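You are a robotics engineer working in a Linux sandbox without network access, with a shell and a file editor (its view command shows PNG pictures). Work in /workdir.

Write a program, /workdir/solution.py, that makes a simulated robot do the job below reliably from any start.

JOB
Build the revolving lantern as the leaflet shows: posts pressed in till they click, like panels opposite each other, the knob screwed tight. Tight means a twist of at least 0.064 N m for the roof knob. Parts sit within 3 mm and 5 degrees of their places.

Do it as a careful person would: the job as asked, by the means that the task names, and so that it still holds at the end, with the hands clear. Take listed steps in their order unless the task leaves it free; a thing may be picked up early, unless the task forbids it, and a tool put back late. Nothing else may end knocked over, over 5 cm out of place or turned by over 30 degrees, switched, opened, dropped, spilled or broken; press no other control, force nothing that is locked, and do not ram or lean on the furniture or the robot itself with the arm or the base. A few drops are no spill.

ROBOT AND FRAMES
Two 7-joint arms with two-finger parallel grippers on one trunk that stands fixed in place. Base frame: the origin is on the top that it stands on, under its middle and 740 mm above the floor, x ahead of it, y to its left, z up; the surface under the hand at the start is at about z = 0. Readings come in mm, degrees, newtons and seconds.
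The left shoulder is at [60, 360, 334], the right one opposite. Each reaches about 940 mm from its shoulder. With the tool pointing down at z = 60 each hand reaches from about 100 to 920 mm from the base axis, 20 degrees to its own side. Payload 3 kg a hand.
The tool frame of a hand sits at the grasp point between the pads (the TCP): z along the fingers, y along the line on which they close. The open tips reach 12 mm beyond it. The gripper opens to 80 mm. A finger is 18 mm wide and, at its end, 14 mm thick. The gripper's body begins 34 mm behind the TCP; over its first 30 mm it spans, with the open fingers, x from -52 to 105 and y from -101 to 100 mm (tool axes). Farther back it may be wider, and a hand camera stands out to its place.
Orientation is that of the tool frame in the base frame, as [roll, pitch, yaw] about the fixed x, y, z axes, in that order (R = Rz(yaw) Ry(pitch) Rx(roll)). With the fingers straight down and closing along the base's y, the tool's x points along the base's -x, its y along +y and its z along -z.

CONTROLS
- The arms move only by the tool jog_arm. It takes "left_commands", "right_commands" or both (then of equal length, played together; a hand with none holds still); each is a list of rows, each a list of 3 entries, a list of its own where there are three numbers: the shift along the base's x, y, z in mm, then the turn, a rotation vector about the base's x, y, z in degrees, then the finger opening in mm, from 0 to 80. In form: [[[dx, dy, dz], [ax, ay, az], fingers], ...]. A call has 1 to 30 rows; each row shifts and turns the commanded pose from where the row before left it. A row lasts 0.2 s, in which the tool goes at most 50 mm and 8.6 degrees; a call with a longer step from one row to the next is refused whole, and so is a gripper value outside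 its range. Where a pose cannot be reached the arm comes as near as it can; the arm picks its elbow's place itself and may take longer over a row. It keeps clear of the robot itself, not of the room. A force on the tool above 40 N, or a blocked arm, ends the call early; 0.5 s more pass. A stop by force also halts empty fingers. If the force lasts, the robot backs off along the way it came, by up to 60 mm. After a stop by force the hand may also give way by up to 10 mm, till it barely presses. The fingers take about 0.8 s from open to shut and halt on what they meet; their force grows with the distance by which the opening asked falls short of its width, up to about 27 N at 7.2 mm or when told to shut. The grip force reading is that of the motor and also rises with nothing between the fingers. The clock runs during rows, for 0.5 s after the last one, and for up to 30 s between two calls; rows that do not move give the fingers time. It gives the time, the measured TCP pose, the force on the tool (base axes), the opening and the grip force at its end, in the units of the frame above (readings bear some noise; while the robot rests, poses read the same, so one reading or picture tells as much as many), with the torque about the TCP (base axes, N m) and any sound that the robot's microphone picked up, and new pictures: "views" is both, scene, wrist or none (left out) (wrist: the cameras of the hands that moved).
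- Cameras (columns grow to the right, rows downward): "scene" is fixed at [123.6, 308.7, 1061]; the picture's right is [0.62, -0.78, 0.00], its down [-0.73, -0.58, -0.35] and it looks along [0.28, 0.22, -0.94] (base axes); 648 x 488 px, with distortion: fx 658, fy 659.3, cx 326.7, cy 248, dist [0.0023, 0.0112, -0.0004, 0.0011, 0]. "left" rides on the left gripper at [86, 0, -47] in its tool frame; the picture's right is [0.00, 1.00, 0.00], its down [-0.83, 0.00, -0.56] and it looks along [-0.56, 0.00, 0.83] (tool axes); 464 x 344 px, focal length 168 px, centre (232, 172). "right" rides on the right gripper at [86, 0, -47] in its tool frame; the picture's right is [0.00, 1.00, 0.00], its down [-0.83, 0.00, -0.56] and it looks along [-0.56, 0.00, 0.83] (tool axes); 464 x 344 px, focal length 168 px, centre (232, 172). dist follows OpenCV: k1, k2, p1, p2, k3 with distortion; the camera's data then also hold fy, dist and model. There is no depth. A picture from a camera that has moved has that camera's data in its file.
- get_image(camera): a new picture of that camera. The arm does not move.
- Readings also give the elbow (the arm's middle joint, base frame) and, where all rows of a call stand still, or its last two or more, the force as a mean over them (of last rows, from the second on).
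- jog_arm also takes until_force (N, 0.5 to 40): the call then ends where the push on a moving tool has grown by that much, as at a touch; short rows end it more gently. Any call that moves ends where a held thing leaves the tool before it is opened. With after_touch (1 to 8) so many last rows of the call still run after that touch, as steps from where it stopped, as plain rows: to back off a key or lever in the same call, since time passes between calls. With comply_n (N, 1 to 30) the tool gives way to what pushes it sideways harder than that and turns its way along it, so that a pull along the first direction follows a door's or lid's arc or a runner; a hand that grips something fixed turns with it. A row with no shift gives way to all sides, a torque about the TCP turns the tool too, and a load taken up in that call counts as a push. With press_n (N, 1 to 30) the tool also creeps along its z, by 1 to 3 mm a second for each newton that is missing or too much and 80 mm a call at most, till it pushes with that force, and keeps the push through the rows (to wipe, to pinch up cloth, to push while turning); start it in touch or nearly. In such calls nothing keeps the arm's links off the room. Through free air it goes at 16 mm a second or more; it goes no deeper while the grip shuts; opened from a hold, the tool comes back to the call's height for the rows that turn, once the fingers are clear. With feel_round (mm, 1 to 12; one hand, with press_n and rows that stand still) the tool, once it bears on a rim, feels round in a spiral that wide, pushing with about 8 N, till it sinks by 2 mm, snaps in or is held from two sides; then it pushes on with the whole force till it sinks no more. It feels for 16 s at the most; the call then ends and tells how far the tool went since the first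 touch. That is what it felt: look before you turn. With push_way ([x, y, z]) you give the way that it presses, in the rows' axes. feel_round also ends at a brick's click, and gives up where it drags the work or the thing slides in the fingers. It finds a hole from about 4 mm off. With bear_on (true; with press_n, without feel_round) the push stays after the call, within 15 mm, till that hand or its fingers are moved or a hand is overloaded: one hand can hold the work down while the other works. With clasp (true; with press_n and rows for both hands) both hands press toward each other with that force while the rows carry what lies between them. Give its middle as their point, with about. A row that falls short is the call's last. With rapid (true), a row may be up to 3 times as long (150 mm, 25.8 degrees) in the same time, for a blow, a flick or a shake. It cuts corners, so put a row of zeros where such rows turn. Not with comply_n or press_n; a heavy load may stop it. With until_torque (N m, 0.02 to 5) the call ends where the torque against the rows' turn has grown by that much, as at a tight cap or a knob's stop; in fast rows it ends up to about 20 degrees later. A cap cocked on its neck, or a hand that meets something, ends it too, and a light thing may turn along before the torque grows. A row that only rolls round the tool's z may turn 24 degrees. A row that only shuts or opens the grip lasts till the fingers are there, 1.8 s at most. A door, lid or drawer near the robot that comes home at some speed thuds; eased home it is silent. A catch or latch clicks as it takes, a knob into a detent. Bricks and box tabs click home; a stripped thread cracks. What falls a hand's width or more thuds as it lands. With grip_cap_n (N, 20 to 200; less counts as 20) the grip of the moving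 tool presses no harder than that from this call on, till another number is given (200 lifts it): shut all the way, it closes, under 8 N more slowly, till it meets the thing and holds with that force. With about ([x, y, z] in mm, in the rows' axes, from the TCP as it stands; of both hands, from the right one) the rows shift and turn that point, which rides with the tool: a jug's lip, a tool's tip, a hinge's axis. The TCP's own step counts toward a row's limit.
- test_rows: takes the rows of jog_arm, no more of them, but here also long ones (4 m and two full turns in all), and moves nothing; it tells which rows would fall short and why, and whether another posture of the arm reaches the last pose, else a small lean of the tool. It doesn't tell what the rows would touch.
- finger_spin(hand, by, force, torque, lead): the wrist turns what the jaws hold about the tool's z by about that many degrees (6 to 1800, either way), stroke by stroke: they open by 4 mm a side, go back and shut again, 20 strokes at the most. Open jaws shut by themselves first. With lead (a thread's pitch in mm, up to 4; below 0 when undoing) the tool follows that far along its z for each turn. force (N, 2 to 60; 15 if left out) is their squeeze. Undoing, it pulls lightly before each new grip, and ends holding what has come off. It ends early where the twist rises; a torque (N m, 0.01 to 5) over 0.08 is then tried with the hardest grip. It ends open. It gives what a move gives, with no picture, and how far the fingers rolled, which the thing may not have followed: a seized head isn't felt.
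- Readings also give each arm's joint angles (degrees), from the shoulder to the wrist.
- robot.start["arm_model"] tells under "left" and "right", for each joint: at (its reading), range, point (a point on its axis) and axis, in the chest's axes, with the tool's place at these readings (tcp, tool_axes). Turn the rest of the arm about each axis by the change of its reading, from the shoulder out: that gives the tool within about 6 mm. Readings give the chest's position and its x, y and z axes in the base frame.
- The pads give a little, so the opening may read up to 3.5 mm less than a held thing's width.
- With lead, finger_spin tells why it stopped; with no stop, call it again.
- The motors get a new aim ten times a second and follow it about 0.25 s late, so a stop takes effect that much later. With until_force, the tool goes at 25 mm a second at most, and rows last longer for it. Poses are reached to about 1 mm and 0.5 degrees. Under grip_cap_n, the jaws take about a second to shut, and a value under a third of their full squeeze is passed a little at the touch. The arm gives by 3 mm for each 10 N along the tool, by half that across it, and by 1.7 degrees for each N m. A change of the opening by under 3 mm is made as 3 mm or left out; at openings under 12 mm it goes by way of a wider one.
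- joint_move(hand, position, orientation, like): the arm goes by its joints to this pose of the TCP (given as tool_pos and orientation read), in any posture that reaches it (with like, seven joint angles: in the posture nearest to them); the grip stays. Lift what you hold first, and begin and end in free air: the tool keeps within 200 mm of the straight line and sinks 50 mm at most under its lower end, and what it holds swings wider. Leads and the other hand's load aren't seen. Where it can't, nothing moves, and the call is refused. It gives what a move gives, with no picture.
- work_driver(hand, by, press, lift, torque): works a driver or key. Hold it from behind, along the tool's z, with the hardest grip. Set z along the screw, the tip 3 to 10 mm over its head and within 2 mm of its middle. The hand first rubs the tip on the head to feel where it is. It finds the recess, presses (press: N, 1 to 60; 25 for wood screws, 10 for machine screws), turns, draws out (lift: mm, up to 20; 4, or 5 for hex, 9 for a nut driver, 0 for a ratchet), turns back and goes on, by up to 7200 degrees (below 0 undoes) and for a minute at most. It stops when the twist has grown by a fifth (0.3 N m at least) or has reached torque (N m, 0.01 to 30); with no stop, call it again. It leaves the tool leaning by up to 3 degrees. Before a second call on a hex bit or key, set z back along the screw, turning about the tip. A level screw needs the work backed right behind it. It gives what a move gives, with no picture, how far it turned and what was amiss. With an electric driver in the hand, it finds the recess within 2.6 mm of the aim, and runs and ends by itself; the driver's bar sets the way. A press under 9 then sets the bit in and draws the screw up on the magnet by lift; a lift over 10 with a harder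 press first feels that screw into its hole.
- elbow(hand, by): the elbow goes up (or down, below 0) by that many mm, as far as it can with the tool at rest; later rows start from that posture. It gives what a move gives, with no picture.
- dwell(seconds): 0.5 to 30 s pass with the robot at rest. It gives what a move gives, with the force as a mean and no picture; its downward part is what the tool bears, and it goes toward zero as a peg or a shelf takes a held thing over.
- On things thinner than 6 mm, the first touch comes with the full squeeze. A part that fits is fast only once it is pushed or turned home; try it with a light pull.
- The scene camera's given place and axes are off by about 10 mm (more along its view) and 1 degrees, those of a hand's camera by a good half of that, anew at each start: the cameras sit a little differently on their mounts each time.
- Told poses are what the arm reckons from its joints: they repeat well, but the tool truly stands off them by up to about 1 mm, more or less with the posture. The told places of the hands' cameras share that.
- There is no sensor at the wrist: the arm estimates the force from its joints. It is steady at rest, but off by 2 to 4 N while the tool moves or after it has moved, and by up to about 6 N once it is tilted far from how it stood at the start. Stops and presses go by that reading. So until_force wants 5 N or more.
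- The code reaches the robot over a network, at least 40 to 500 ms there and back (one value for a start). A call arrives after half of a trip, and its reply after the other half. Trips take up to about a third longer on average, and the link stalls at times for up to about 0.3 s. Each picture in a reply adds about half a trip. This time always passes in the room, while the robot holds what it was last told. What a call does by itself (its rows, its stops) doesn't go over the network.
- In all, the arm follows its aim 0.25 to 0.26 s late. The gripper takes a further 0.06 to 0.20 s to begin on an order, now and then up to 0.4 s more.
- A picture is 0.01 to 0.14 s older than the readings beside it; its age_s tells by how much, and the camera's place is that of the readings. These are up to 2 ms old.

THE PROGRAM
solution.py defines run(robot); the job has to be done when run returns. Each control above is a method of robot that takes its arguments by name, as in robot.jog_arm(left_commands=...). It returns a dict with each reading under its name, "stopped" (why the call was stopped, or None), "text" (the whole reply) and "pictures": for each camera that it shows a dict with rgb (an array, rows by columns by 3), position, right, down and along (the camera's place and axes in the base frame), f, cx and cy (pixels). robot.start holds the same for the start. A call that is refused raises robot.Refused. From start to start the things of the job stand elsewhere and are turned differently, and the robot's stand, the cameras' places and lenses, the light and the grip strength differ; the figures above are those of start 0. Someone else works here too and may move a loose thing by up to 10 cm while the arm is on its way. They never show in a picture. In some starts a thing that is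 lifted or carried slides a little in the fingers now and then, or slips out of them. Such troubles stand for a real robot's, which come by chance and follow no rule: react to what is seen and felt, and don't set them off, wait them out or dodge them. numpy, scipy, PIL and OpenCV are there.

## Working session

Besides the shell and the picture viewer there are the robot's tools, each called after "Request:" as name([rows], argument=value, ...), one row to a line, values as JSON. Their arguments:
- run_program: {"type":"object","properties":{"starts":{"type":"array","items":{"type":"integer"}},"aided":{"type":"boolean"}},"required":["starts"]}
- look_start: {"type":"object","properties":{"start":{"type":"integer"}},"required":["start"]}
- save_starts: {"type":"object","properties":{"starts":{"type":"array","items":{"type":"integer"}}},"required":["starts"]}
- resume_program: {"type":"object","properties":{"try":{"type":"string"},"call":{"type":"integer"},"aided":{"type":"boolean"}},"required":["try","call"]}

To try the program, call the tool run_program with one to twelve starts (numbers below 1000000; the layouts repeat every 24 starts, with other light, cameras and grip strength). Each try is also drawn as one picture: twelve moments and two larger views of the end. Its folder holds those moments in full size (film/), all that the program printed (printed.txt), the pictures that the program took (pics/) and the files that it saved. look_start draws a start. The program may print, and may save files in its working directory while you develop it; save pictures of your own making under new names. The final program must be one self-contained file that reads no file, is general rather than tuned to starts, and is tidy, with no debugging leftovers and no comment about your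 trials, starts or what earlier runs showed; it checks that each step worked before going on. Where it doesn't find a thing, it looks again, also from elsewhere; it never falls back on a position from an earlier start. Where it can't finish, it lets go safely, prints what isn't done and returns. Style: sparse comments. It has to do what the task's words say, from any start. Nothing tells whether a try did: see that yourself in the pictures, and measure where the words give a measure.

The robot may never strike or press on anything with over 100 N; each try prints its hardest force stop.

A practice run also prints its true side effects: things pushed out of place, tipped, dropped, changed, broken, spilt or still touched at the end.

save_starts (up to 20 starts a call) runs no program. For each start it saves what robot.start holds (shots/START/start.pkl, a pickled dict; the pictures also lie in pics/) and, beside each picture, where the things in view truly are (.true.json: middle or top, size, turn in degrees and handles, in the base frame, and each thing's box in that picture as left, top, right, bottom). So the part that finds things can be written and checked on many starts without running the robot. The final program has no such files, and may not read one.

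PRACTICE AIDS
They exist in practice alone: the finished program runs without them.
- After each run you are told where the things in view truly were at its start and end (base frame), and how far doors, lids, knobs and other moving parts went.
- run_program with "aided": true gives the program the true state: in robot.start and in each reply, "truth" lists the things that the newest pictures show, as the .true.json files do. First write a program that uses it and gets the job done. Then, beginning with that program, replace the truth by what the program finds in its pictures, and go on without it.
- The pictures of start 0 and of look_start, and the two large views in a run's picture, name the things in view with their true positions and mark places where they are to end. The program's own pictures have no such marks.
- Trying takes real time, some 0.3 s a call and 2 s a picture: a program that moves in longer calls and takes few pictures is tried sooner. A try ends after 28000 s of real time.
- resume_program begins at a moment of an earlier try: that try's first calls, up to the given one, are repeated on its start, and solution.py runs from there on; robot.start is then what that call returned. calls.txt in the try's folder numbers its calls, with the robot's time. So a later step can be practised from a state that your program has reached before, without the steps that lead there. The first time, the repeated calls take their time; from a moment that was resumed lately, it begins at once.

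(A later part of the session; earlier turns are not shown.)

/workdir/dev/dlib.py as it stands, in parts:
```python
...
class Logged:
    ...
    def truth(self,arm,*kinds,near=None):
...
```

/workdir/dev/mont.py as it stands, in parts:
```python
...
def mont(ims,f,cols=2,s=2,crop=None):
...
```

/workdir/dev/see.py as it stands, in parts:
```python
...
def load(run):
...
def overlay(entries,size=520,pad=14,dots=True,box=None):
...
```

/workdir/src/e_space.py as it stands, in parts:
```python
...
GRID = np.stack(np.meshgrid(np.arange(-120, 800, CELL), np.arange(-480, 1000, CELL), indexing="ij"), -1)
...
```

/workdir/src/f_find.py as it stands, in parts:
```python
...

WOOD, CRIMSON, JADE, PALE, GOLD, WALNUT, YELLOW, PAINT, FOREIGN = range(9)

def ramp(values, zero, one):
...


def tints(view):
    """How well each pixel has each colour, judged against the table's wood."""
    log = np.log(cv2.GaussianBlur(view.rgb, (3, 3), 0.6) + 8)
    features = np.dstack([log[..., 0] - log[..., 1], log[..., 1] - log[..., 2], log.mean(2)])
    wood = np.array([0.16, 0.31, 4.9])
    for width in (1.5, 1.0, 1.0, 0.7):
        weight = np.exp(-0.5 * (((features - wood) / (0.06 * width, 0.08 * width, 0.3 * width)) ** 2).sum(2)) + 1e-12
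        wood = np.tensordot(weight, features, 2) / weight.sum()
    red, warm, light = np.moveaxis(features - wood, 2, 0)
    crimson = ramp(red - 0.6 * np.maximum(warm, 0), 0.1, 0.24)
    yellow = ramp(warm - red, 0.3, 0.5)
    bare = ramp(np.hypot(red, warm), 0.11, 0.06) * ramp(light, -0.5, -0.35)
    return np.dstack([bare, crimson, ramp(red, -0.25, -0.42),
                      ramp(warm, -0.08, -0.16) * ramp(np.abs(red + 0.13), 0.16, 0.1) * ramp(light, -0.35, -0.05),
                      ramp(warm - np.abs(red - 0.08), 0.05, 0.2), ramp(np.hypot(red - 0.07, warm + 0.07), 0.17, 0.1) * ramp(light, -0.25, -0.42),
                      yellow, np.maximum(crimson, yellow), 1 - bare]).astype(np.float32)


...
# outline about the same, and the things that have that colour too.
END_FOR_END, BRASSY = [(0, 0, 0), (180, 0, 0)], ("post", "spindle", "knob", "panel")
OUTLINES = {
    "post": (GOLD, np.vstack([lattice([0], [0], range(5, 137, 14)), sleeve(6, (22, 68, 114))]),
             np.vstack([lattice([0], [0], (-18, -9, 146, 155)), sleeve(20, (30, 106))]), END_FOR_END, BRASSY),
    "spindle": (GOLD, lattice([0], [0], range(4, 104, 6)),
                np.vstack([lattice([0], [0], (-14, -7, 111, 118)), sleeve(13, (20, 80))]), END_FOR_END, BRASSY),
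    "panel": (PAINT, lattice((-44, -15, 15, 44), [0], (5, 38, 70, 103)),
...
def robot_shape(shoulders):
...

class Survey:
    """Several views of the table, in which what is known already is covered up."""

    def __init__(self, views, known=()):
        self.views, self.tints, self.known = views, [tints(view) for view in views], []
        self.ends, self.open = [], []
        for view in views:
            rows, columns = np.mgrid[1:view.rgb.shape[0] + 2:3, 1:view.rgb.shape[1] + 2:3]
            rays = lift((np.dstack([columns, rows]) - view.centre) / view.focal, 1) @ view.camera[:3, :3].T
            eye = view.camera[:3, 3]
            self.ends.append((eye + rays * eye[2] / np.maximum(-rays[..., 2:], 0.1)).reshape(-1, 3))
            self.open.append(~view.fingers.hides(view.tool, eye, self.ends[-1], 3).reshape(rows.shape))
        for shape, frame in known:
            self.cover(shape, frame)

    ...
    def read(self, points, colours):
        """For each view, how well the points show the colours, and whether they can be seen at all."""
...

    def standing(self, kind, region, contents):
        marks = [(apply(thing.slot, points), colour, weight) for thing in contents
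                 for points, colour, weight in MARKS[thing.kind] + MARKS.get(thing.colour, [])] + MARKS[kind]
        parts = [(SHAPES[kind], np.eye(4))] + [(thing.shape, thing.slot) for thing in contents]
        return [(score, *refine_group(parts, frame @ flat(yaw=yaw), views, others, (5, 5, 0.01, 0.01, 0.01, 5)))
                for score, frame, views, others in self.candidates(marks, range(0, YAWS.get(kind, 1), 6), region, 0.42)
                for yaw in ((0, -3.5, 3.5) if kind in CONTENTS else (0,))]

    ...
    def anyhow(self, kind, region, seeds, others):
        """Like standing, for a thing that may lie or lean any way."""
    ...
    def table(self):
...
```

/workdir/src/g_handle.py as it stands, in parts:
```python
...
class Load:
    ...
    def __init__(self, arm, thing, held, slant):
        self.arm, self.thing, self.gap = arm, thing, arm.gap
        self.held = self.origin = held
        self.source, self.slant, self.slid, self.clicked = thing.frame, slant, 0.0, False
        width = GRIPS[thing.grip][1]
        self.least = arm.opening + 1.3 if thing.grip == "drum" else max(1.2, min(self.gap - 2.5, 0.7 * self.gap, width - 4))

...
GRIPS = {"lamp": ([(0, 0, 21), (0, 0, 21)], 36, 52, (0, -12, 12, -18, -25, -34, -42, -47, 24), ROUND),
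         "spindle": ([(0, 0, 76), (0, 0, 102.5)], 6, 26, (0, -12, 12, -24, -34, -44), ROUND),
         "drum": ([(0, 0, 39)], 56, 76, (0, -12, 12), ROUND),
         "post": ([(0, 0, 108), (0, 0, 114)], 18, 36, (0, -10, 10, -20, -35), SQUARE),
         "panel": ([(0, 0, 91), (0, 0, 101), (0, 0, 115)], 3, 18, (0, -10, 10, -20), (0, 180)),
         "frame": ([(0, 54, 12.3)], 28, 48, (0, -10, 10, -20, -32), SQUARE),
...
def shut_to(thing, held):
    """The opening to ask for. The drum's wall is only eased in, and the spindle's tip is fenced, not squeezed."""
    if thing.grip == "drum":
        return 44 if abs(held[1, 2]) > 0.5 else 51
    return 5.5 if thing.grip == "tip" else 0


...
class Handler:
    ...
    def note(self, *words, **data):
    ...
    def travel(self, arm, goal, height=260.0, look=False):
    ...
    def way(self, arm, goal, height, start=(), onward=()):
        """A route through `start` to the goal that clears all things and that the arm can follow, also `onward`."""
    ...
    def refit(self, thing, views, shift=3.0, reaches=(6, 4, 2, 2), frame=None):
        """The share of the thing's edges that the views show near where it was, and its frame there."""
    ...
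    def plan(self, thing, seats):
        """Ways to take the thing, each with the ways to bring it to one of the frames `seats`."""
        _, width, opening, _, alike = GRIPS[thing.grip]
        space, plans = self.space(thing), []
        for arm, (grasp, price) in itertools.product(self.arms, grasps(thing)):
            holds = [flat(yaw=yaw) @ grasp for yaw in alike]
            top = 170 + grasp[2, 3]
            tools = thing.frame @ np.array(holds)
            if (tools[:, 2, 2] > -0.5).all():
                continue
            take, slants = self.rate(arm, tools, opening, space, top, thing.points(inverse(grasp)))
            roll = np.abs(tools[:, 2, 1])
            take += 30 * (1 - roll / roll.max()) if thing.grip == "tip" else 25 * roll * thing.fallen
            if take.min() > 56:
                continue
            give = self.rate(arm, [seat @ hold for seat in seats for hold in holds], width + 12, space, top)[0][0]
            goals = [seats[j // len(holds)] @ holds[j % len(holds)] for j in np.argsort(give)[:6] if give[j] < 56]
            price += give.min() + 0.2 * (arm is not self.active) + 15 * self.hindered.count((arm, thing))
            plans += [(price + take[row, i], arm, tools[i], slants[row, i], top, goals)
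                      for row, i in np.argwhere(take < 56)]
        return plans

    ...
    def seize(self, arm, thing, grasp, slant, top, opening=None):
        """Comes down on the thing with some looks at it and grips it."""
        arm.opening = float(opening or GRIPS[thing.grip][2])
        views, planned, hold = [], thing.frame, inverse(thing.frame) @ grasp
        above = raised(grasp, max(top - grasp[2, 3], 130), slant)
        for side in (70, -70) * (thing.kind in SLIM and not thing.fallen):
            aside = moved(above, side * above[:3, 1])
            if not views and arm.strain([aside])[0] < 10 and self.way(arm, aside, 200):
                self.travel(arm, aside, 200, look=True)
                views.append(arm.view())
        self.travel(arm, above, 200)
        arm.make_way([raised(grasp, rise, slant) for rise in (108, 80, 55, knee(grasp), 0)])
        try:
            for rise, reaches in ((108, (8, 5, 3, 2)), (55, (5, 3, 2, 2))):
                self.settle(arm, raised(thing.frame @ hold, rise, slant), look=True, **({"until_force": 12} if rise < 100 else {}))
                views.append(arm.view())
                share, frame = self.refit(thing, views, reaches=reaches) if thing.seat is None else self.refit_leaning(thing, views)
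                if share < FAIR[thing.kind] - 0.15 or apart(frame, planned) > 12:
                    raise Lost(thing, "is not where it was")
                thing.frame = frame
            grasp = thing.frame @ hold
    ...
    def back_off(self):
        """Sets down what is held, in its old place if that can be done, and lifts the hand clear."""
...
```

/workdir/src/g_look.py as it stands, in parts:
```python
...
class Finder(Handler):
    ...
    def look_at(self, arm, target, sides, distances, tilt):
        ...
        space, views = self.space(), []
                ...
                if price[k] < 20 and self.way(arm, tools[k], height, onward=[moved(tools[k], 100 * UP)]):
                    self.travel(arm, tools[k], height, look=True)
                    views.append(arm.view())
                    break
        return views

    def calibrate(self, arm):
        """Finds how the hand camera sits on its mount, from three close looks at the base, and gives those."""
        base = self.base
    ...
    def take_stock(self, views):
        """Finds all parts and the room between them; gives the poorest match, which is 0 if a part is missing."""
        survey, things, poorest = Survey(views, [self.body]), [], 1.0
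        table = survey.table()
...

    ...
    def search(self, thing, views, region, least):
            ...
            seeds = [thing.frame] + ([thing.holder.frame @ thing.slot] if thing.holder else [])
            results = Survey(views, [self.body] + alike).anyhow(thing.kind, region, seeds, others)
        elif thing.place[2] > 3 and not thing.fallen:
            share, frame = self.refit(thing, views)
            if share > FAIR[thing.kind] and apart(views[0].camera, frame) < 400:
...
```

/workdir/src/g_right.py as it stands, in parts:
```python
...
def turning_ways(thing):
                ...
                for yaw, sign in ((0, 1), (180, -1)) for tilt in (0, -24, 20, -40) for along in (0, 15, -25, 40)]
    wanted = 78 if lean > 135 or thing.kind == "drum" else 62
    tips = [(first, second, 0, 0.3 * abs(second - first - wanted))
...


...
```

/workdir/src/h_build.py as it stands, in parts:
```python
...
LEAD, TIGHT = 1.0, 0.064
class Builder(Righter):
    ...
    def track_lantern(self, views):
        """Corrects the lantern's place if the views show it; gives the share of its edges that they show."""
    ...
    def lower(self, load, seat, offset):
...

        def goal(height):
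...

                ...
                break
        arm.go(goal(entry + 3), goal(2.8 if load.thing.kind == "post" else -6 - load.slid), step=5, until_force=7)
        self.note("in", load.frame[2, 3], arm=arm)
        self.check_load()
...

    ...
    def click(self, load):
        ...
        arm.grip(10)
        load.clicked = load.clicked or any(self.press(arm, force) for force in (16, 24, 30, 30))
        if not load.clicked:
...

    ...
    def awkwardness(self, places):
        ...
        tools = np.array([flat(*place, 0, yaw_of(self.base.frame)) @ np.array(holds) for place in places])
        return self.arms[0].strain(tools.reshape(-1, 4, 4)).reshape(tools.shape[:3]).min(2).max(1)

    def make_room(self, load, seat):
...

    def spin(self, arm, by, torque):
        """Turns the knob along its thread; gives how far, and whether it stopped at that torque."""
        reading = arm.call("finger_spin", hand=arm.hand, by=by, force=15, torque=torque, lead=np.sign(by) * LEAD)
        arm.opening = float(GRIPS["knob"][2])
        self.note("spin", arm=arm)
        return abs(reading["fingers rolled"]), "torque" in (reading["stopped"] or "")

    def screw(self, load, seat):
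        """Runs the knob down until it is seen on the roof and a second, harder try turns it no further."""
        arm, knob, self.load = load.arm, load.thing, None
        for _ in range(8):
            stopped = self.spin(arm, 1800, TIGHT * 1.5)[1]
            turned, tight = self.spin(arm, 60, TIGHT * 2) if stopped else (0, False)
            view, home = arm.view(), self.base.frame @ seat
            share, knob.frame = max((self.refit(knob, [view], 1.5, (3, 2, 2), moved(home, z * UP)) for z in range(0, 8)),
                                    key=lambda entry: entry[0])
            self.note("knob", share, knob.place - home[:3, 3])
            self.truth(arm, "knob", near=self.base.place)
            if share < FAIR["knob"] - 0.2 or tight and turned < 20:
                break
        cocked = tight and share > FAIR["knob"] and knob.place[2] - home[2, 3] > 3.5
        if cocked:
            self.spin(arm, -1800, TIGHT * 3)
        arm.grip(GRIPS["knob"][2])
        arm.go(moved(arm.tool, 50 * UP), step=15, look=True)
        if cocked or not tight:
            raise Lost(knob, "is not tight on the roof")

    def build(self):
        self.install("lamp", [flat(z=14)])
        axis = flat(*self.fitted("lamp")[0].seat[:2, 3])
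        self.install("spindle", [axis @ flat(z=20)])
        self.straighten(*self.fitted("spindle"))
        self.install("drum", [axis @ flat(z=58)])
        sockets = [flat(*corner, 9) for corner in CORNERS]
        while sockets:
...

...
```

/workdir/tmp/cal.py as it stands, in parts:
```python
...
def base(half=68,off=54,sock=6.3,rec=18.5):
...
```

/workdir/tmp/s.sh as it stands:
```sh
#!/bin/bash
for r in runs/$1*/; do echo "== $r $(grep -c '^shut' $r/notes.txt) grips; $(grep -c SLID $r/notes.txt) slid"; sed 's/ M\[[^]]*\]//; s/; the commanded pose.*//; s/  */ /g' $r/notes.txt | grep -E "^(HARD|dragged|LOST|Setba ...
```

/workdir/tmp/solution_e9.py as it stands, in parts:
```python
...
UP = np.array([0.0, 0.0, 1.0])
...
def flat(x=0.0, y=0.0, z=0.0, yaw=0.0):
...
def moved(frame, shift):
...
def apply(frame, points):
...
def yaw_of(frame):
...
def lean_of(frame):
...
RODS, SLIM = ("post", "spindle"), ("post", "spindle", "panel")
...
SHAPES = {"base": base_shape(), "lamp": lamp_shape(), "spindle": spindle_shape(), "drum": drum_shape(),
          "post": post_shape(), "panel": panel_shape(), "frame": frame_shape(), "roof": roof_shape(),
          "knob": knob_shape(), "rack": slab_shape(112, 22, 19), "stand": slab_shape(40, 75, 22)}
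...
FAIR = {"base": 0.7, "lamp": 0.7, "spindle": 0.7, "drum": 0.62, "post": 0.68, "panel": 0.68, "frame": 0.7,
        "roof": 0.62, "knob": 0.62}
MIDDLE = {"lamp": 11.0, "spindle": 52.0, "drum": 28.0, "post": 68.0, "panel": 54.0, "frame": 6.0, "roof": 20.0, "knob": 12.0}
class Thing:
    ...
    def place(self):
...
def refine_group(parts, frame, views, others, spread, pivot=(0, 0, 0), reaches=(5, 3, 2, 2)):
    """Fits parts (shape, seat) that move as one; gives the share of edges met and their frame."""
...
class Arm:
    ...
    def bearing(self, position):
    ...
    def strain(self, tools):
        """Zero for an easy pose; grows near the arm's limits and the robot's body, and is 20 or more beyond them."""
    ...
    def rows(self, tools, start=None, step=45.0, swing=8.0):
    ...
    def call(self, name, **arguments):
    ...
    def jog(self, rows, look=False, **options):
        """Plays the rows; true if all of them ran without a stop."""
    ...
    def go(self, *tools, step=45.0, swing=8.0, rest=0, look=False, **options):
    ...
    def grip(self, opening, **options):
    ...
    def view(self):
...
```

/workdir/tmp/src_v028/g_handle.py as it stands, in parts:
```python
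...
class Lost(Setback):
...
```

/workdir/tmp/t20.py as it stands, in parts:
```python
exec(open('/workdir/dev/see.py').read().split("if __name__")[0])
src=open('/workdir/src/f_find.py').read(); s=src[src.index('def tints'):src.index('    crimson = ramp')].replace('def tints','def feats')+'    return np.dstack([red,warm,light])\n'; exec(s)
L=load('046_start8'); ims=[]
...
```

```bash
cd /workdir; cat > tmp/sub.py <<'E'
def sub(f,a,b,n=1):
    f='/workdir/src/'+f; s=open(f).read()
    assert s.count(a)>=1,(f,a[:60])
    assert n==0 or s.count(a)==n,(f,a[:60],s.count(a))
    open(f,'w').write(s.replace(a,b))
E
python3 - <<'E'
exec(open('/workdir/tmp/sub.py').read())
sub('f_find.py','YELLOW, PAINT, FOREIGN = range(9)','YELLOW, PAINT, FOREIGN, HONEY = range(10)')
sub('f_find.py','yellow, np.maximum(crimson, yellow), 1 - bare]).astype(np.float32)','yellow, np.maximum(crimson, yellow), 1 - bare,\n                      ramp(warm - np.maximum(np.abs(red - 0.04) - 0.07, 0), 0.035, 0.09)]).astype(np.float32)')
sub('f_find.py','"post": (GOLD, np.vstack','"post": (HONEY, np.vstack')
# rough first pass
sub('f_find.py','''    def __init__(self, views, known=()):
        self.views, self.tints, self.known = views, [tints(view) for view in views], []''','''    def __init__(self, views, known=(), rough=False):
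        self.views, self.tints, self.known, self.rough = views, [tints(view) for view in views], [], rough''')
sub('f_find.py','''        return [(score, *refine_group(parts, frame @ flat(yaw=yaw), views, others, (5, 5, 0.01, 0.01, 0.01, 5)))
''','''        return [(score, *self.match(parts, frame @ flat(yaw=yaw), views, others))
''')
sub('f_find.py','''    def standing(self, kind, region, contents):''','''    def match(self, parts, frame, views, others):
        """Fits things that stand on the table; to each view by itself while the cameras' mounts are only roughly known."""
        if not self.rough or not views:
            return refine_group(parts, frame, views, others, (5, 5, 0.01, 0.01, 0.01, 5))
        shares, frames = zip(*(refine_group(parts, frame, [view], others, (8, 8, 6, 0.3, 0.3, 5), reaches=(8, 5, 3, 2)) for view in views))
        best = frames[np.argmax(shares)]
        return np.mean(shares), flat(*best[:2, 3], 0, yaw_of(best))

    def standing(self, kind, region, contents):''')
sub('g_look.py','Survey(views, [self.body]), [], 1.0','Survey(views, [self.body], rough=not self.things), [], 1.0')
E
cat > tmp/t21.py <<'E'
import sys,time
exec(open('/workdir/dev/see.py').read().split("if __name__")[0])
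body=(robot_shape([np.array([60,360,334.]),np.array([60,-360,334.])]),np.eye(4)); names={id(v):k for k,v in SHAPES.items()}; ims=[]
for a in sys.argv[1:]:
    run,idx=a.split(':'); L=load(run)
    for t in idx.split(','):
        E=L[int(t)]; views=[e[0] for e in E]; kind=names[id(E[0][2])]
        for e in E: e[0].camera=e[1]
        others=[body]+E[0][4]; alike=[o for o in E[0][4] if names[id(o[0])] in OUTLINES[kind][4]]
        S=Survey(views,[body]+alike); t0=time.time()
        c=np.mean([v.camera[:3,3]+v.camera[:3,2]*(v.camera[2,3]-30)/-v.camera[2,2] for v in views],0)
        region=(S.table()>0)&((np.linalg.norm(GRID-c[:2],axis=2)<220)|(len(views)>4))
        R=sorted(S.anyhow(kind,region,[flat(*c[:2])],others),key=lambda e:-0.5*e[0]-e[1])
        print(run,t,len(views),'%.1fs'%(time.time()-t0),[(round(float(r[0]),2),round(float(r[1]),2),round(float(lean_of(r[2]))),apply(r[2],(0,0,MIDDLE[kind])).round().tolist()) for r in R[:1]+R[6:7]])
        if R: ims.append((t,overlay([(views[0],views[0].camera,SHAPES[kind],R[0][2],others)],330,30)))
mont(ims,'/workdir/tmp/a.png',4,1)
E
python3 tmp/t21.py 046_start8:45,46,47,48 032_start24:48 044_start8:52 044_start6:68,69 026_start31:53,56,57,59,64 2>&1 | tail -15
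```

```text
046_start8 45 3 3.2s [(0.87, 0.78, 91, [377.0, 236.0, 10.0]), (0.81, 0.78, 91, [377.0, 236.0, 10.0])]
046_start8 46 5 5.3s [(0.68, 0.69, 90, [378.0, 237.0, 10.0]), (0.68, 0.66, 89, [378.0, 236.0, 11.0])]
046_start8 47 3 3.2s [(0.74, 0.77, 91, [377.0, 237.0, 9.0]), (0.73, 0.65, 90, [378.0, 236.0, 10.0])]
046_start8 48 10 11.1s [(0.7, 0.68, 90, [377.0, 236.0, 10.0]), (0.7, 0.63, 90, [378.0, 236.0, 10.0])]
032_start24 48 1 0.9s [(0.44, 0.46, 165, [441.0, 352.0, 62.0]), (0.44, 0.41, 68, [465.0, 322.0, 53.0])]
044_start8 52 3 2.5s [(0.86, 0.7, 0, [349.0, 479.0, 75.0]), (0.86, 0.39, 178, [349.0, 482.0, 67.0])]
044_start6 68 3 1.9s [(0.85, 0.56, 0, [337.0, 255.0, 74.0]), (0.82, 0.42, 177, [339.0, 254.0, 60.0])]
044_start6 69 5 5.0s [(0.89, 0.68, 0, [338.0, 255.0, 74.0]), (0.89, 0.55, 177, [337.0, 253.0, 69.0])]
026_start31 53 2 2.1s [(0.65, 0.57, 178, [419.0, 360.0, 70.0]), (0.65, 0.36, 174, [421.0, 362.0, 69.0])]
026_start31 56 5 5.7s [(0.76, 0.53, 178, [329.0, 361.0, 69.0]), (0.76, 0.45, 179, [330.0, 360.0, 71.0])]
026_start31 57 3 2.5s [(0.86, 0.83, 0, [330.0, 360.0, 75.0]), (0.86, 0.65, 2, [330.0, 361.0, 73.0])]
026_start31 59 3 2.6s [(0.76, 0.74, 180, [329.0, 360.0, 65.0]), (0.71, 0.45, 2, [324.0, 359.0, 84.0])]
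026_start31 64 1 0.9s [(0.43, 0.46, 167, [304.0, -46.0, 62.0]), (0.42, 0.36, 82, [278.0, -13.0, 45.0])]
```

```bash
cd /workdir; python3 - <<'E'
exec(open('/workdir/tmp/sub.py').read())
sub('f_find.py','("post", "spindle", "knob", "panel")','("post", "spindle", "knob", "panel", "roof")')
sub('g_look.py','''            results = Survey(views, [self.body] + alike).anyhow(thing.kind, region, seeds, others)
''','''            results = Survey(views, [self.body] + alike).anyhow(thing.kind, region, seeds, others)
            results += [(0.75, *self.refit(thing, views, frame=slot)) for slot in seeds[1:]]
''')
sub('g_handle.py','''"""The opening to ask for. The drum's wall is only eased in, and the spindle's tip is fenced, not squeezed."""''','''"""The opening to ask for; the drum's wall and the spindle's tip are only eased in."""''')
sub('g_handle.py','return 5.5 if thing.grip == "tip" else 0','return 3 if thing.grip == "tip" else 0')
sub('g_handle.py','30 * (1 - roll / roll.max()) if','12 * (1 - roll / roll.max()) if')
sub('g_handle.py','''        for side in (70, -70) * (thing.kind in SLIM and not thing.fallen):
            aside = moved(above, side * above[:3, 1])
            if not views and arm.strain([aside])[0] < 10 and self.way(arm, aside, 200):
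                self.travel(arm, aside, 200, look=True)
                views.append(arm.view())
        self.travel(arm, above, 200)
''','''        try:
            for side in (70, -70) * (thing.kind in SLIM and not thing.fallen):
                aside = moved(above, side * above[:3, 1])
                if not views and arm.strain([aside])[0] < 10 and self.way(arm, aside, 200):
                    self.travel(arm, aside, 200, look=True)
                    views.append(arm.view())
            self.travel(arm, above, 200)
        except Blocked:
            self.shunned += [(arm, grasp, slant)] * 3
            raise
''')
sub('g_handle.py','self.slid, self.clicked =','self.slid, self.fast =')
sub('h_build.py','load.clicked','load.fast',0)
sub('g_right.py','78 if lean > 135 or','78 if lean > 104 or')
sub('g_look.py','''                    self.travel(arm, tools[k], height, look=True)
                    views.append(arm.view())
                    break
''','''                    try:
                        self.travel(arm, tools[k], height, look=True)
                        views.append(arm.view())
                    except Blocked:
                        self.back_off()
                    break
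''')
sub('h_build.py','''        arm.go(goal(entry + 3), goal(2.8 if load.thing.kind == "post" else -6 - load.slid), step=5, until_force=7)
''','''        brisk = [goal(entry + 3), goal(5)]
        gentle = [goal(2.8 if load.thing.kind == "post" else -5 - load.slid)]
        arm.jog(arm.rows(brisk, None, 5) + arm.rows(gentle, brisk[-1], 2.5), until_force=7)
''')
sub('h_build.py','''            if seen or again and thing.kind == "post" and load.fast:''','''            if seen or again and load.fast:''')
sub('h_build.py','''            load.fast |= arm.heard
            if left''','''            load.fast |= kind == "post" and arm.heard
            if left''')
sub('h_build.py','''        return self.arms[0].strain(tools.reshape(-1, 4, 4)).reshape(tools.shape[:3]).min(2).max(1)
''','''        crowding = np.maximum(290 - self.arms[1].bearing(places)[1], 0) / 12
        return self.arms[0].strain(tools.reshape(-1, 4, 4)).reshape(tools.shape[:3]).min(2).max(1) + crowding ** 2
''')
s=open('/workdir/src/h_build.py').read()
a=s.index('    def spin(self'); b=s.index('    def build(self)')
s=s[:a]+'''    def spin(self, arm, by, torque):
        """Turns the knob along its thread; gives how far, and why it stopped, if it did."""
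        reading = arm.call("finger_spin", hand=arm.hand, by=by, force=15, torque=torque, lead=np.sign(by) * LEAD)
        arm.opening = float(GRIPS["knob"][2])
        self.note("spin", arm=arm)
        return abs(reading["fingers rolled"]), reading["stopped"] or ""

    def screw(self, load, seat):
        """Runs the knob down until a second, harder try turns it no further; undoes it if it is not home then."""
        arm, knob, self.load = load.arm, load.thing, None
        for _ in range(6):
            if "torque" in self.spin(arm, 1800, TIGHT * 1.5)[1]:
                turned, why = self.spin(arm, 60, TIGHT * 2)
                load.fast = turned < 20 and "torque" in why
            there = arm.gap > GRIPS["knob"][1]
            if load.fast or not there:
                break
        views = [arm.view()]
        self.track_lantern(views)
        home = self.base.frame @ seat
        starts = [flat(*place[:2, 3], home[2, 3] + z) for place in (home, arm.tool) for z in range(8)]
        share, knob.frame = max((self.refit(knob, views, 1.5, (3, 2, 2), start) for start in starts), key=lambda entry: entry[0])
        self.note("knob", share, knob.place - home[:3, 3])
        self.truth(arm, "knob", near=self.base.place)
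        if share > FAIR["knob"] + 0.1 and knob.place[2] - home[2, 3] > 3.5:
            load.fast = False
        for _ in range(3 * (there and not load.fast)):
            if self.spin(arm, -1800, TIGHT * 3)[1]:
                break
        arm.grip(GRIPS["knob"][2])
        arm.go(moved(arm.tool, 50 * UP), step=15, look=True)
        if not load.fast:
            raise Lost(knob, "is not tight on the roof")

'''+s[b:]
open('/workdir/src/h_build.py','w').write(s)
E
grep -h "^spin" runs/*/notes.txt | sed 's/.*gap/gap/' | awk '{split($2,g,"/"); if (g[1]<36) print}' | cut -c1-200 | head; grep -h "^spin" runs/*/notes.txt | grep -o "stopped: .*" | sort | uniq -c; ./mk e9; python3 tmp/t21.py 046_start23:103,106
```

```text
     65 stopped: the twist at the wrist rose to the torque asked for
046_start23 103 3 1.2s [(0.59, 0.75, 5, [360.0, 345.0, 60.0]), (0.54, 0.19, 95, [407.0, 518.0, 130.0])]
046_start23 106 3 1.0s [(0.56, 0.53, 102, [359.0, 350.0, 82.0]), (0.54, 0.32, 65, [352.0, 346.0, 107.0])]
```

```bash
cd /workdir; python3 - <<'E'
exec(open('/workdir/tmp/sub.py').read())
sub('h_build.py','''            there = arm.gap > GRIPS["knob"][1]
''','''            there = arm.gap > GRIPS["knob"][1] + 10.5  # the jaws end a spin some 12 mm wider than what they turned
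''')
sub('h_build.py','''        if share > FAIR["knob"] + 0.1 and knob.place''','''        if not there or share > FAIR["knob"] + 0.1 and knob.place''')
E
./mk e9
```

```text
(no output)
```

Request:
run_program(starts=[0,22,13,18,20,21,8,23], aided=true)

```text
start 0: the program ran to its end; ended at 1721 s after 898 calls; force stops 1, the hardest at 71 N; side effects: none; picture: runs/048_start0/film.png
truly, at the start (base frame, mm): lantern base middle [344.0, 285.0, 11.0], turned -150.0 degrees; red lantern panel middle [450.0, 713.0, 59.0], turned -71.0 degrees; yellow lantern panel middle [526.0, 739.0, 59.0], turned -71.0 degrees; red lantern panel middle [488.0, 726.0, 59.0], turned -71.0 degrees; yellow lantern panel middle [564.0, 752.0, 59.0], turned -71.0 degrees; round lamp middle [315.0, 811.0, 12.0], turned -50.0 degrees; brass spindle middle [162.0, 666.0, 56.0], turned -85.0 degrees; picture drum middle [491.0, 307.0, 29.0], turned 103.0 degrees; top frame middle [219.0, 514.0, 6.0], turned 68.0 degrees; lantern roof middle [443.0, 513.0, 36.0], turned -94.0 degrees; grooved post middle [342.0, 680.0, 75.0], turned -85.0 degrees; grooved post middle [297.0, 677.0, 75.0], turned -85.0 degrees; grooved post middle [252.0, 673.0, 75.0], turned -85.0 degrees; grooved post middle [207.0, 669.0, 75.0], turned -85.0 degrees; roof knob middle [259.0, 748.0, 13.0], turned 168.0 degrees; feed guide middle [421.0, 55.0, 46.0], turned -90.0 degrees
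truly, at the end (base frame, mm): lantern base middle [414.0, 273.0, 11.0], turned -148.0 degrees; red lantern panel middle [450.0, 713.0, 59.0], turned -71.0 degrees; yellow lantern panel middle [526.0, 739.0, 59.0], turned -71.0 degrees; red lantern panel middle [488.0, 726.0, 59.0], turned -71.0 degrees; yellow lantern panel middle [564.0, 752.0, 59.0], turned -71.0 degrees; round lamp middle [414.0, 272.0, 26.0], turned -149.0 degrees; brass spindle middle [415.0, 275.0, 72.0], turned 106.0 degrees; picture drum middle [441.0, 333.0, 51.0], turned 31.0 degrees; top frame middle [219.0, 514.0, 6.0], turned 68.0 degrees; lantern roof middle [443.0, 513.0, 36.0], turned -94.0 degrees; grooved post middle [489.0, 257.0, 78.0], turned 122.0 degrees; grooved post middle [340.0, 290.0, 78.0], turned -148.0 degrees; grooved post middle [250.0, 674.0, 75.0], turned -84.0 degrees; grooved post middle [398.0, 199.0, 78.0], turned 122.0 degrees; roof knob middle [259.0, 748.0, 13.0], turned 168.0 degrees

start 22: the program ran to its end; ended at 1379 s after 687 calls; force stops 0; side effects: none; picture: runs/048_start22/film.png
truly, at the start (base frame, mm): lantern base middle [199.0, -163.0, 11.0], turned -6.0 degrees; red lantern panel middle [445.0, 248.0, 59.0], turned -77.0 degrees; yellow lantern panel middle [523.0, 266.0, 59.0], turned -77.0 degrees; red lantern panel middle [484.0, 257.0, 59.0], turned -77.0 degrees; yellow lantern panel middle [562.0, 274.0, 59.0], turned -77.0 degrees; round lamp middle [294.0, 300.0, 12.0], turned -159.0 degrees; brass spindle middle [162.0, 234.0, 56.0], turned -93.0 degrees; picture drum middle [481.0, -171.0, 29.0], turned 165.0 degrees; top frame middle [179.0, 65.0, 6.0], turned -37.0 degrees; lantern roof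 middle [430.0, 28.0, 36.0], turned -91.0 degrees; grooved post middle [342.0, 225.0, 75.0], turned -93.0 degrees; grooved post middle [297.0, 228.0, 75.0], turned -93.0 degrees; grooved post middle [252.0, 230.0, 75.0], turned -93.0 degrees; grooved post middle [207.0, 232.0, 75.0], turned -93.0 degrees; roof knob middle [226.0, 323.0, 13.0], turned -6.0 degrees; lantern leaflet middle [644.0, -36.0, 133.0], turned -93.0 degrees
truly, at the end (base frame, mm): lantern base middle [235.0, -136.0, 11.0], turned -8.0 degrees; red lantern panel middle [182.0, -127.0, 76.0], turned -98.0 degrees; top frame middle [235.0, -136.0, 138.0], turned -9.0 degrees; lantern roof middle [235.0, -136.0, 172.0], turned 81.0 degrees; grooved post middle [190.0, -74.0, 78.0], turned 173.0 degrees; grooved post middle [281.0, -197.0, 78.0], turned 172.0 degrees; grooved post middle [174.0, -181.0, 78.0], turned -98.0 degrees; roof knob middle [235.0, -136.0, 215.0], turned -10.0 degrees

start 13: the program ran to its end; ended at 1400 s after 651 calls; force stops 0; side effects: none; picture: runs/048_start13/film.png
truly, at the start (base frame, mm): lantern base middle [182.0, -108.0, 11.0], turned 111.0 degrees; red lantern panel middle [387.0, 376.0, 59.0], turned -80.0 degrees; yellow lantern panel middle [466.0, 390.0, 59.0], turned -80.0 degrees; red lantern panel middle [426.0, 383.0, 59.0], turned -80.0 degrees; yellow lantern panel middle [505.0, 397.0, 59.0], turned -80.0 degrees; round lamp middle [31.0, 231.0, 12.0], turned 92.0 degrees; brass spindle middle [314.0, 247.0, 56.0], turned -85.0 degrees; picture drum middle [351.0, -106.0, 29.0], turned 103.0 degrees; top frame middle [261.0, 85.0, 6.0], turned -72.0 degrees; lantern roof middle [447.0, 39.0, 36.0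], turned 73.0 degrees; grooved post middle [493.0, 263.0, 75.0], turned -85.0 degrees; grooved post middle [448.0, 259.0, 75.0], turned -85.0 degrees; grooved post middle [404.0, 255.0, 75.0], turned -85.0 degrees; grooved post middle [359.0, 251.0, 75.0], turned -85.0 degrees; roof knob middle [204.0, 417.0, 13.0], turned -137.0 degrees; lantern leaflet middle [649.0, 45.0, 133.0], turned -90.0 degrees
truly, at the end (base frame, mm): lantern base middle [182.0, -108.0, 11.0], turned 111.0 degrees; top frame middle [182.0, -108.0, 138.0], turned -70.0 degrees; lantern roof middle [182.0, -108.0, 172.0], turned 21.0 degrees; grooved post middle [214.0, -38.0, 78.0], turned -159.0 degrees; grooved post middle [252.0, -139.0, 78.0], turned -160.0 degrees; roof knob middle [182.0, -108.0, 215.0], turned 127.0 degrees

start 18: the program ran to its end; ended at 1336 s after 656 calls; force stops 0; side effects: none; picture: runs/048_start18/film.png
truly, at the start (base frame, mm): lantern base middle [223.0, -90.0, 11.0], turned 65.0 degrees; red lantern panel middle [464.0, 369.0, 59.0], turned -78.0 degrees; yellow lantern panel middle [542.0, 386.0, 59.0], turned -78.0 degrees; red lantern panel middle [503.0, 378.0, 59.0], turned -78.0 degrees; yellow lantern panel middle [581.0, 395.0, 59.0], turned -78.0 degrees; round lamp middle [146.0, 245.0, 12.0], turned 87.0 degrees; brass spindle middle [276.0, 272.0, 56.0], turned -95.0 degrees; picture drum middle [469.0, -196.0, 29.0], turned -175.0 degrees; top frame middle [224.0, 105.0, 6.0], turned -74.0 degrees; lantern roof middle [431.0, 106.0, 36.0], turned -88.0 degrees; grooved post middle [455.0, 257.0, 75.0], turned -95.0 degrees; grooved post middle [410.0, 261.0, 75.0], turned -95.0 degrees; grooved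 post middle [365.0, 265.0, 75.0], turned -95.0 degrees; grooved post middle [320.0, 268.0, 75.0], turned -95.0 degrees; roof knob middle [211.0, 320.0, 13.0], turned -107.0 degrees; lantern leaflet middle [653.0, 84.0, 133.0], turned -89.0 degrees
truly, at the end (base frame, mm): lantern base middle [222.0, -90.0, 11.0], turned 65.0 degrees; yellow lantern panel middle [173.0, -67.0, 76.0], turned -115.0 degrees; top frame middle [222.0, -90.0, 138.0], turned -116.0 degrees; lantern roof middle [222.0, -90.0, 172.0], turned 65.0 degrees; grooved post middle [196.0, -18.0, 78.0], turned -115.0 degrees; grooved post middle [151.0, -116.0, 78.0], turned 155.0 degrees; grooved post middle [294.0, -63.0, 78.0], turned 155.0 degrees; roof knob middle [222.0, -90.0, 215.0], turned -175.0 degrees; steel gear middle [245.0, -805.0, 9.0], turned -90.0 degrees

start 20: the program ran to its end; ended at 1194 s after 715 calls; force stops 0; side effects: none; picture: runs/048_start20/film.png
truly, at the start (base frame, mm): lantern base middle [370.0, -132.0, 11.0], turned 89.0 degrees; red lantern panel middle [325.0, 389.0, 59.0], turned -98.0 degrees; yellow lantern panel middle [404.0, 377.0, 59.0], turned -98.0 degrees; red lantern panel middle [364.0, 383.0, 59.0], turned -98.0 degrees; yellow lantern panel middle [443.0, 371.0, 59.0], turned -98.0 degrees; round lamp middle [236.0, 405.0, 12.0], turned -159.0 degrees; brass spindle middle [210.0, 270.0, 56.0], turned -91.0 degrees; picture drum middle [371.0, 12.0, 29.0], turned -5.0 degrees; top frame middle [230.0, 77.0, 6.0], turned -98.0 degrees; lantern roof middle [424.0, 136.0, 36.0], turned 3.0 degrees; grooved post middle [390.0, 267.0, 75.0], turned -91.0 degrees; grooved post middle [345.0, 267.0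, 75.0], turned -91.0 degrees; grooved post middle [300.0, 268.0, 75.0], turned -91.0 degrees; grooved post middle [255.0, 269.0, 75.0], turned -91.0 degrees; roof knob middle [509.0, 365.0, 13.0], turned 93.0 degrees; lantern leaflet middle [625.0, 59.0, 133.0], turned -85.0 degrees
truly, at the end (base frame, mm): lantern base middle [372.0, -133.0, 11.0], turned 90.0 degrees; red lantern panel middle [373.0, -79.0, 76.0], turned 0.0 degrees; yellow lantern panel middle [318.0, -133.0, 76.0], turned -90.0 degrees; top frame middle [372.0, -133.0, 138.0], turned -90.0 degrees; lantern roof middle [372.0, -133.0, 172.0], turned -179.0 degrees; grooved post middle [318.0, -78.0, 78.0], turned 90.0 degrees; grooved post middle [318.0, -186.0, 78.0], turned -90.0 degrees; grooved post middle [426.0, -79.0, 78.0], turned -90.0 degrees; roof knob middle [372.0, -133.0, 215.0], turned 78.0 degrees

start 21: the program ran to its end; ended at 1308 s after 676 calls; force stops 0; side effects: none; picture: runs/048_start21/film.png
truly, at the start (base frame, mm): lantern base middle [186.0, -118.0, 11.0], turned -65.0 degrees; red lantern panel middle [386.0, 380.0, 59.0], turned -86.0 degrees; yellow lantern panel middle [466.0, 386.0, 59.0], turned -86.0 degrees; red lantern panel middle [426.0, 383.0, 59.0], turned -86.0 degrees; yellow lantern panel middle [506.0, 389.0, 59.0], turned -86.0 degrees; round lamp middle [268.0, 403.0, 12.0], turned -110.0 degrees; brass spindle middle [263.0, 254.0, 56.0], turned -81.0 degrees; picture drum middle [437.0, -153.0, 29.0], turned 96.0 degrees; top frame middle [245.0, 82.0, 6.0], turned 174.0 degrees; lantern roof middle [410.0, 83.0, 36.0], turned -96.0 degrees; grooved post middle [441.0, 283.0, 75.0], turned -81.0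 degrees; grooved post middle [396.0, 275.0, 75.0], turned -81.0 degrees; grooved post middle [352.0, 268.0, 75.0], turned -81.0 degrees; grooved post middle [308.0, 261.0, 75.0], turned -81.0 degrees; roof knob middle [149.0, 275.0, 13.0], turned 72.0 degrees; lantern leaflet middle [609.0, 38.0, 133.0], turned -90.0 degrees
truly, at the end (base frame, mm): lantern base middle [186.0, -118.0, 11.0], turned -66.0 degrees; red lantern panel middle [164.0, -68.0, 76.0], turned -156.0 degrees; top frame middle [186.0, -118.0, 138.0], turned 113.0 degrees; lantern roof middle [186.0, -118.0, 172.0], turned -157.0 degrees; grooved post middle [115.0, -90.0, 78.0], turned -156.0 degrees; grooved post middle [214.0, -47.0, 78.0], turned -156.0 degrees; roof knob middle [186.0, -118.0, 215.0], turned -158.0 degrees

start 8: the program ran to its end; ended at 1460 s after 1118 calls; force stops 0; side effects: none; picture: runs/048_start8/film.png
truly, at the start (base frame, mm): lantern base middle [292.0, 107.0, 11.0], turned 95.0 degrees; red lantern panel middle [246.0, 593.0, 59.0], turned -93.0 degrees; yellow lantern panel middle [326.0, 588.0, 59.0], turned -93.0 degrees; red lantern panel middle [286.0, 590.0, 59.0], turned -93.0 degrees; yellow lantern panel middle [366.0, 586.0, 59.0], turned -93.0 degrees; round lamp middle [199.0, 473.0, 12.0], turned 167.0 degrees; brass spindle middle [304.0, 482.0, 56.0], turned -94.0 degrees; picture drum middle [454.0, 146.0, 29.0], turned 160.0 degrees; top frame middle [245.0, 339.0, 6.0], turned 5.0 degrees; lantern roof middle [447.0, 341.0, 36.0], turned -89.0 degrees; grooved post middle [483.0, 468.0, 75.0], turned -94.0 degrees; grooved post middle [439.0, 471.0, 75.0], turned -94.0 degrees; grooved post middle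 [394.0, 475.0, 75.0], turned -94.0 degrees; grooved post middle [349.0, 478.0, 75.0], turned -94.0 degrees; lantern leaflet middle [635.0, 261.0, 133.0], turned -88.0 degrees; feed guide middle [421.0, -145.0, 46.0], turned -90.0 degrees
truly, at the end (base frame, mm): lantern base middle [331.0, 70.0, 11.0], turned 95.0 degrees; yellow lantern panel middle [278.0, 66.0, 76.0], turned 95.0 degrees; red lantern panel middle [326.0, 123.0, 76.0], turned -175.0 degrees; yellow lantern panel middle [386.0, 75.0, 76.0], turned -85.0 degrees; top frame middle [331.0, 70.0, 138.0], turned 4.0 degrees; lantern roof middle [332.0, 71.0, 172.0], turned -175.0 degrees; grooved post middle [283.0, 12.0, 78.0], turned -85.0 degrees; grooved post middle [273.0, 119.0, 78.0], turned -85.0 degrees; grooved post middle [380.0, 129.0, 78.0], turned -175.0 degrees; roof knob middle [332.0, 71.0, 215.0], turned 137.0 degrees

start 23: the program ran to its end; ended at 1521 s after 753 calls; force stops 0; side effects: none; picture: runs/048_start23/film.png
truly, at the start (base frame, mm): lantern base middle [207.0, -102.0, 11.0], turned -148.0 degrees; red lantern panel middle [366.0, 345.0, 59.0], turned -88.0 degrees; yellow lantern panel middle [446.0, 348.0, 59.0], turned -88.0 degrees; red lantern panel middle [406.0, 347.0, 59.0], turned -88.0 degrees; yellow lantern panel middle [486.0, 349.0, 59.0], turned -88.0 degrees; round lamp middle [240.0, 413.0, 12.0], turned 122.0 degrees; brass spindle middle [333.0, 242.0, 56.0], turned -95.0 degrees; picture drum middle [422.0, -131.0, 29.0], turned 30.0 degrees; top frame middle [128.0, 109.0, 6.0], turned 174.0 degrees; lantern roof middle [456.0, 100.0, 36.0], turned 76.0 degrees; grooved post middle [513.0, 225.0,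 75.0], turned -95.0 degrees; grooved post middle [468.0, 230.0, 75.0], turned -95.0 degrees; grooved post middle [423.0, 234.0, 75.0], turned -95.0 degrees; grooved post middle [378.0, 238.0, 75.0], turned -95.0 degrees; roof knob middle [268.0, 136.0, 13.0], turned 53.0 degrees; lantern leaflet middle [650.0, -7.0, 133.0], turned -89.0 degrees
truly, at the end (base frame, mm): lantern base middle [207.0, -103.0, 11.0], turned -149.0 degrees; top frame middle [207.0, -103.0, 138.0], turned -149.0 degrees; lantern roof middle [207.0, -103.0, 172.0], turned 33.0 degrees; grooved post middle [225.0, -29.0, 78.0], turned 121.0 degrees; grooved post middle [133.0, -85.0, 78.0], turned -59.0 degrees; roof knob middle [207.0, -103.0, 215.0], turned -102.0 degrees; steel gear middle [245.0, -805.0, 9.0], turned -90.0 degrees
```

```bash
cd /workdir; ./fin tmp/final.py; tmp/s.sh 048 130 | grep -v "^knob" | awk '/^==/{n=0} n++<12'
```

```text
2220 lines
== runs/048_start0/ 10 grips; 5 slid
HARD jog_arm t224 left [348. 284. 37.] ['stopped in row 2 (left hand): the force on the tool passed its limit at 71 N (the reading
dragged [420. 276.] l t404 [493.2 256.6 119.9] F[-3.8 1.2 -0.8] gap 18.0/27 heard: thud
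MISS post 19.26
MISS post 19.25
MISS post 19.17
MISS post 19.78
MISS post 19.13
MISS post 19.21
MISS post 19.00
MISS post 20.28
Blocked: the post does not go into its place
== runs/048_start13/ 18 grips; 1 slid
MISS spindle 18.94
MISS spindle 19.17
MISS spindle 19.20
LOST post l t505 [447.7 260.2 163.9] F[-0.6 -0.3 -0.4] gap 6.4/28 
Setback: the post is not in the fingers
found post [447.79 260.05 74.37] 0.01
LOST roof l t899 [446.8 39.2 81.7] F[ 2.4 0.6 -1.3] gap 4.4/28 stopped in row 5 (left hand): the held thing left the tool
Setback: the roof is not in the fingers
found roof [447.51 40.64 0. ] 0.00
found knob [203.97 417.74 12.75] 91.99
found knob [322.08 86.24 12.73] 92.01
== runs/048_start18/ 18 grips; 0 slid
LOST lamp r t179 [149.5 244.1 50.3] F[ 0. -1.2 -0.4] gap 0.0/33 stopped in row 5 (right hand): the held thing left the tool
Setback: the lamp is not in the fingers
found lamp [156.52 237.89 12. ] 0.00
found knob [211.02 319.52 12.81] 92.00
found knob [386.39 69.19 12.74] 92.01
found knob [436.42 25.4 18. ] 0.00
LOST knob l t1069 [436.5 24.9 40.4] F[ 0.5 0.3 -0.2] gap 14.4/44 
Setback: the knob is not in the fingers
found knob [435.16 25.06 18. ] 0.00
DONE
doubts []
== runs/048_start20/ 16 grips; 0 slid
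short l t194 [251.2 465.4 110. ] F[-0.4 1.9 1. ] gap 52.0/0 left hand out of reach, approached as far as the arm can: row 1 (row 1
Setback: the lamp could not be reached: the left hand could not get to [246. 436. 78.]
found lamp [235.87 404.53 12. ] 0.00
LOST roof l t823 [424.2 136.1 197.1] F[-0.9 0. 1.3] gap 0.0/18 stopped in row 5 (left hand): the held thing left the tool
Setback: the roof is not in the fingers
found roof [445.44 132.05 0. ] 0.00
found knob [509.25 365.3 12.83] 91.99
found knob [223.56 44.61 18. ] 0.00
DONE
doubts []
== runs/048_start21/ 17 grips; 0 slid
MISS frame 11.70
MISS frame 12.94
found knob [149.27 274.55 12.77] 92.00
found knob [297.1 98.94 12.78] 92.01
found knob [307.2 86.05 18. ] 0.00
DONE
doubts []
== runs/048_start22/ 18 grips; 0 slid
Setback: the drum could not be reached: the drum is not where it was
found drum [ 503.09 -104.57 29. ] 0.00
dragged [ 240. -132.] l t446 [191. -74. 120.1] F[-0.4 0.6 1.5] gap 18.0/37 
LOST panel l t764 [560.3 272.5 149.4] F[-0.1 1.6 -3. ] gap 0.0/28 stopped in row 7 (left hand): the held thing left the tool
Setback: the panel is not in the fingers
found panel [559.94 275.64 4.91] 0.72
found knob [226.01 322.93 12.78] 92.00
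found knob [317.87 62.95 18. ] 0.00
LOST knob l t1097 [302.2 -8.3 217.6] F[-0.1 -1.4 0.8] gap 0.0/27 heard: thud | stopped in row 10 (left hand): the held thing left 
Setback: the knob is not in the fingers
found knob [305.92 3.82 18. ] 0.00
== runs/048_start23/ 18 grips; 1 slid
Setback: the lamp could not be reached: the lamp is not where it was
found lamp [178.34 433.78 12. ] 0.00
LOST drum l t410 [ 420. -131.1 196.1] F[ 0. 2.1 -1.2] gap 51.3/0 heard: thud | stopped in row 6 (left hand): the held thing left t
Setback: the drum is not in the fingers
found drum [ 421.44 -132.59 29. ] 0.00
LOST drum l t460 [ 341.4 -132.6 213. ] F[ 2. 3. -0.8] gap 51.0/0 heard: thud | stopped in row 12 (left hand): the held thing left 
Setback: the drum is not in the fingers
found drum [ 516.98 -160.69 26.75] 85.38
found drum [635.99 348.33 29. ] 0.00
found knob [267.83 135.95 12.84] 92.00
found knob [356.57 73.05 18. ] 0.00
== runs/048_start8/ 17 grips; 0 slid
short l t204 [202.1 474.3 124.5] F[-1.6 0.7 -1.5] gap 51.6/0 left hand out of reach, approached as far as the arm can: row 1 (row 
Setback: the lamp could not be reached: the left hand could not get to [203. 475. 79.]
JOINT MOVE left hand would fall short: row 2, 3, 4 (row 2: the arm would meet the robot's body; short by 191.0 mm and 0.0 degrees;
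found lamp [198.14 472.77 12. ] 0.00
short l t319 [194.9 507.7 83.3] F[ 0.3 -0.1 0.5] gap 51.6/0 stopped in row 4 (left hand): the force on the tool changed by as much
Setback: the lamp could not be reached: the left hand could not get to [194. 505. 78.]
found lamp [198.57 471.64 12. ] 0.00
dragged [336. 72.] l t552 [393.3 23.1 118.6] F[-2.3 1. -2.3] gap 18.0/35 
MISS post 12.44
found knob [ 64.65 582.91 12.81] 91.99
found knob [396.89 284.61 12.74] 92.01
```

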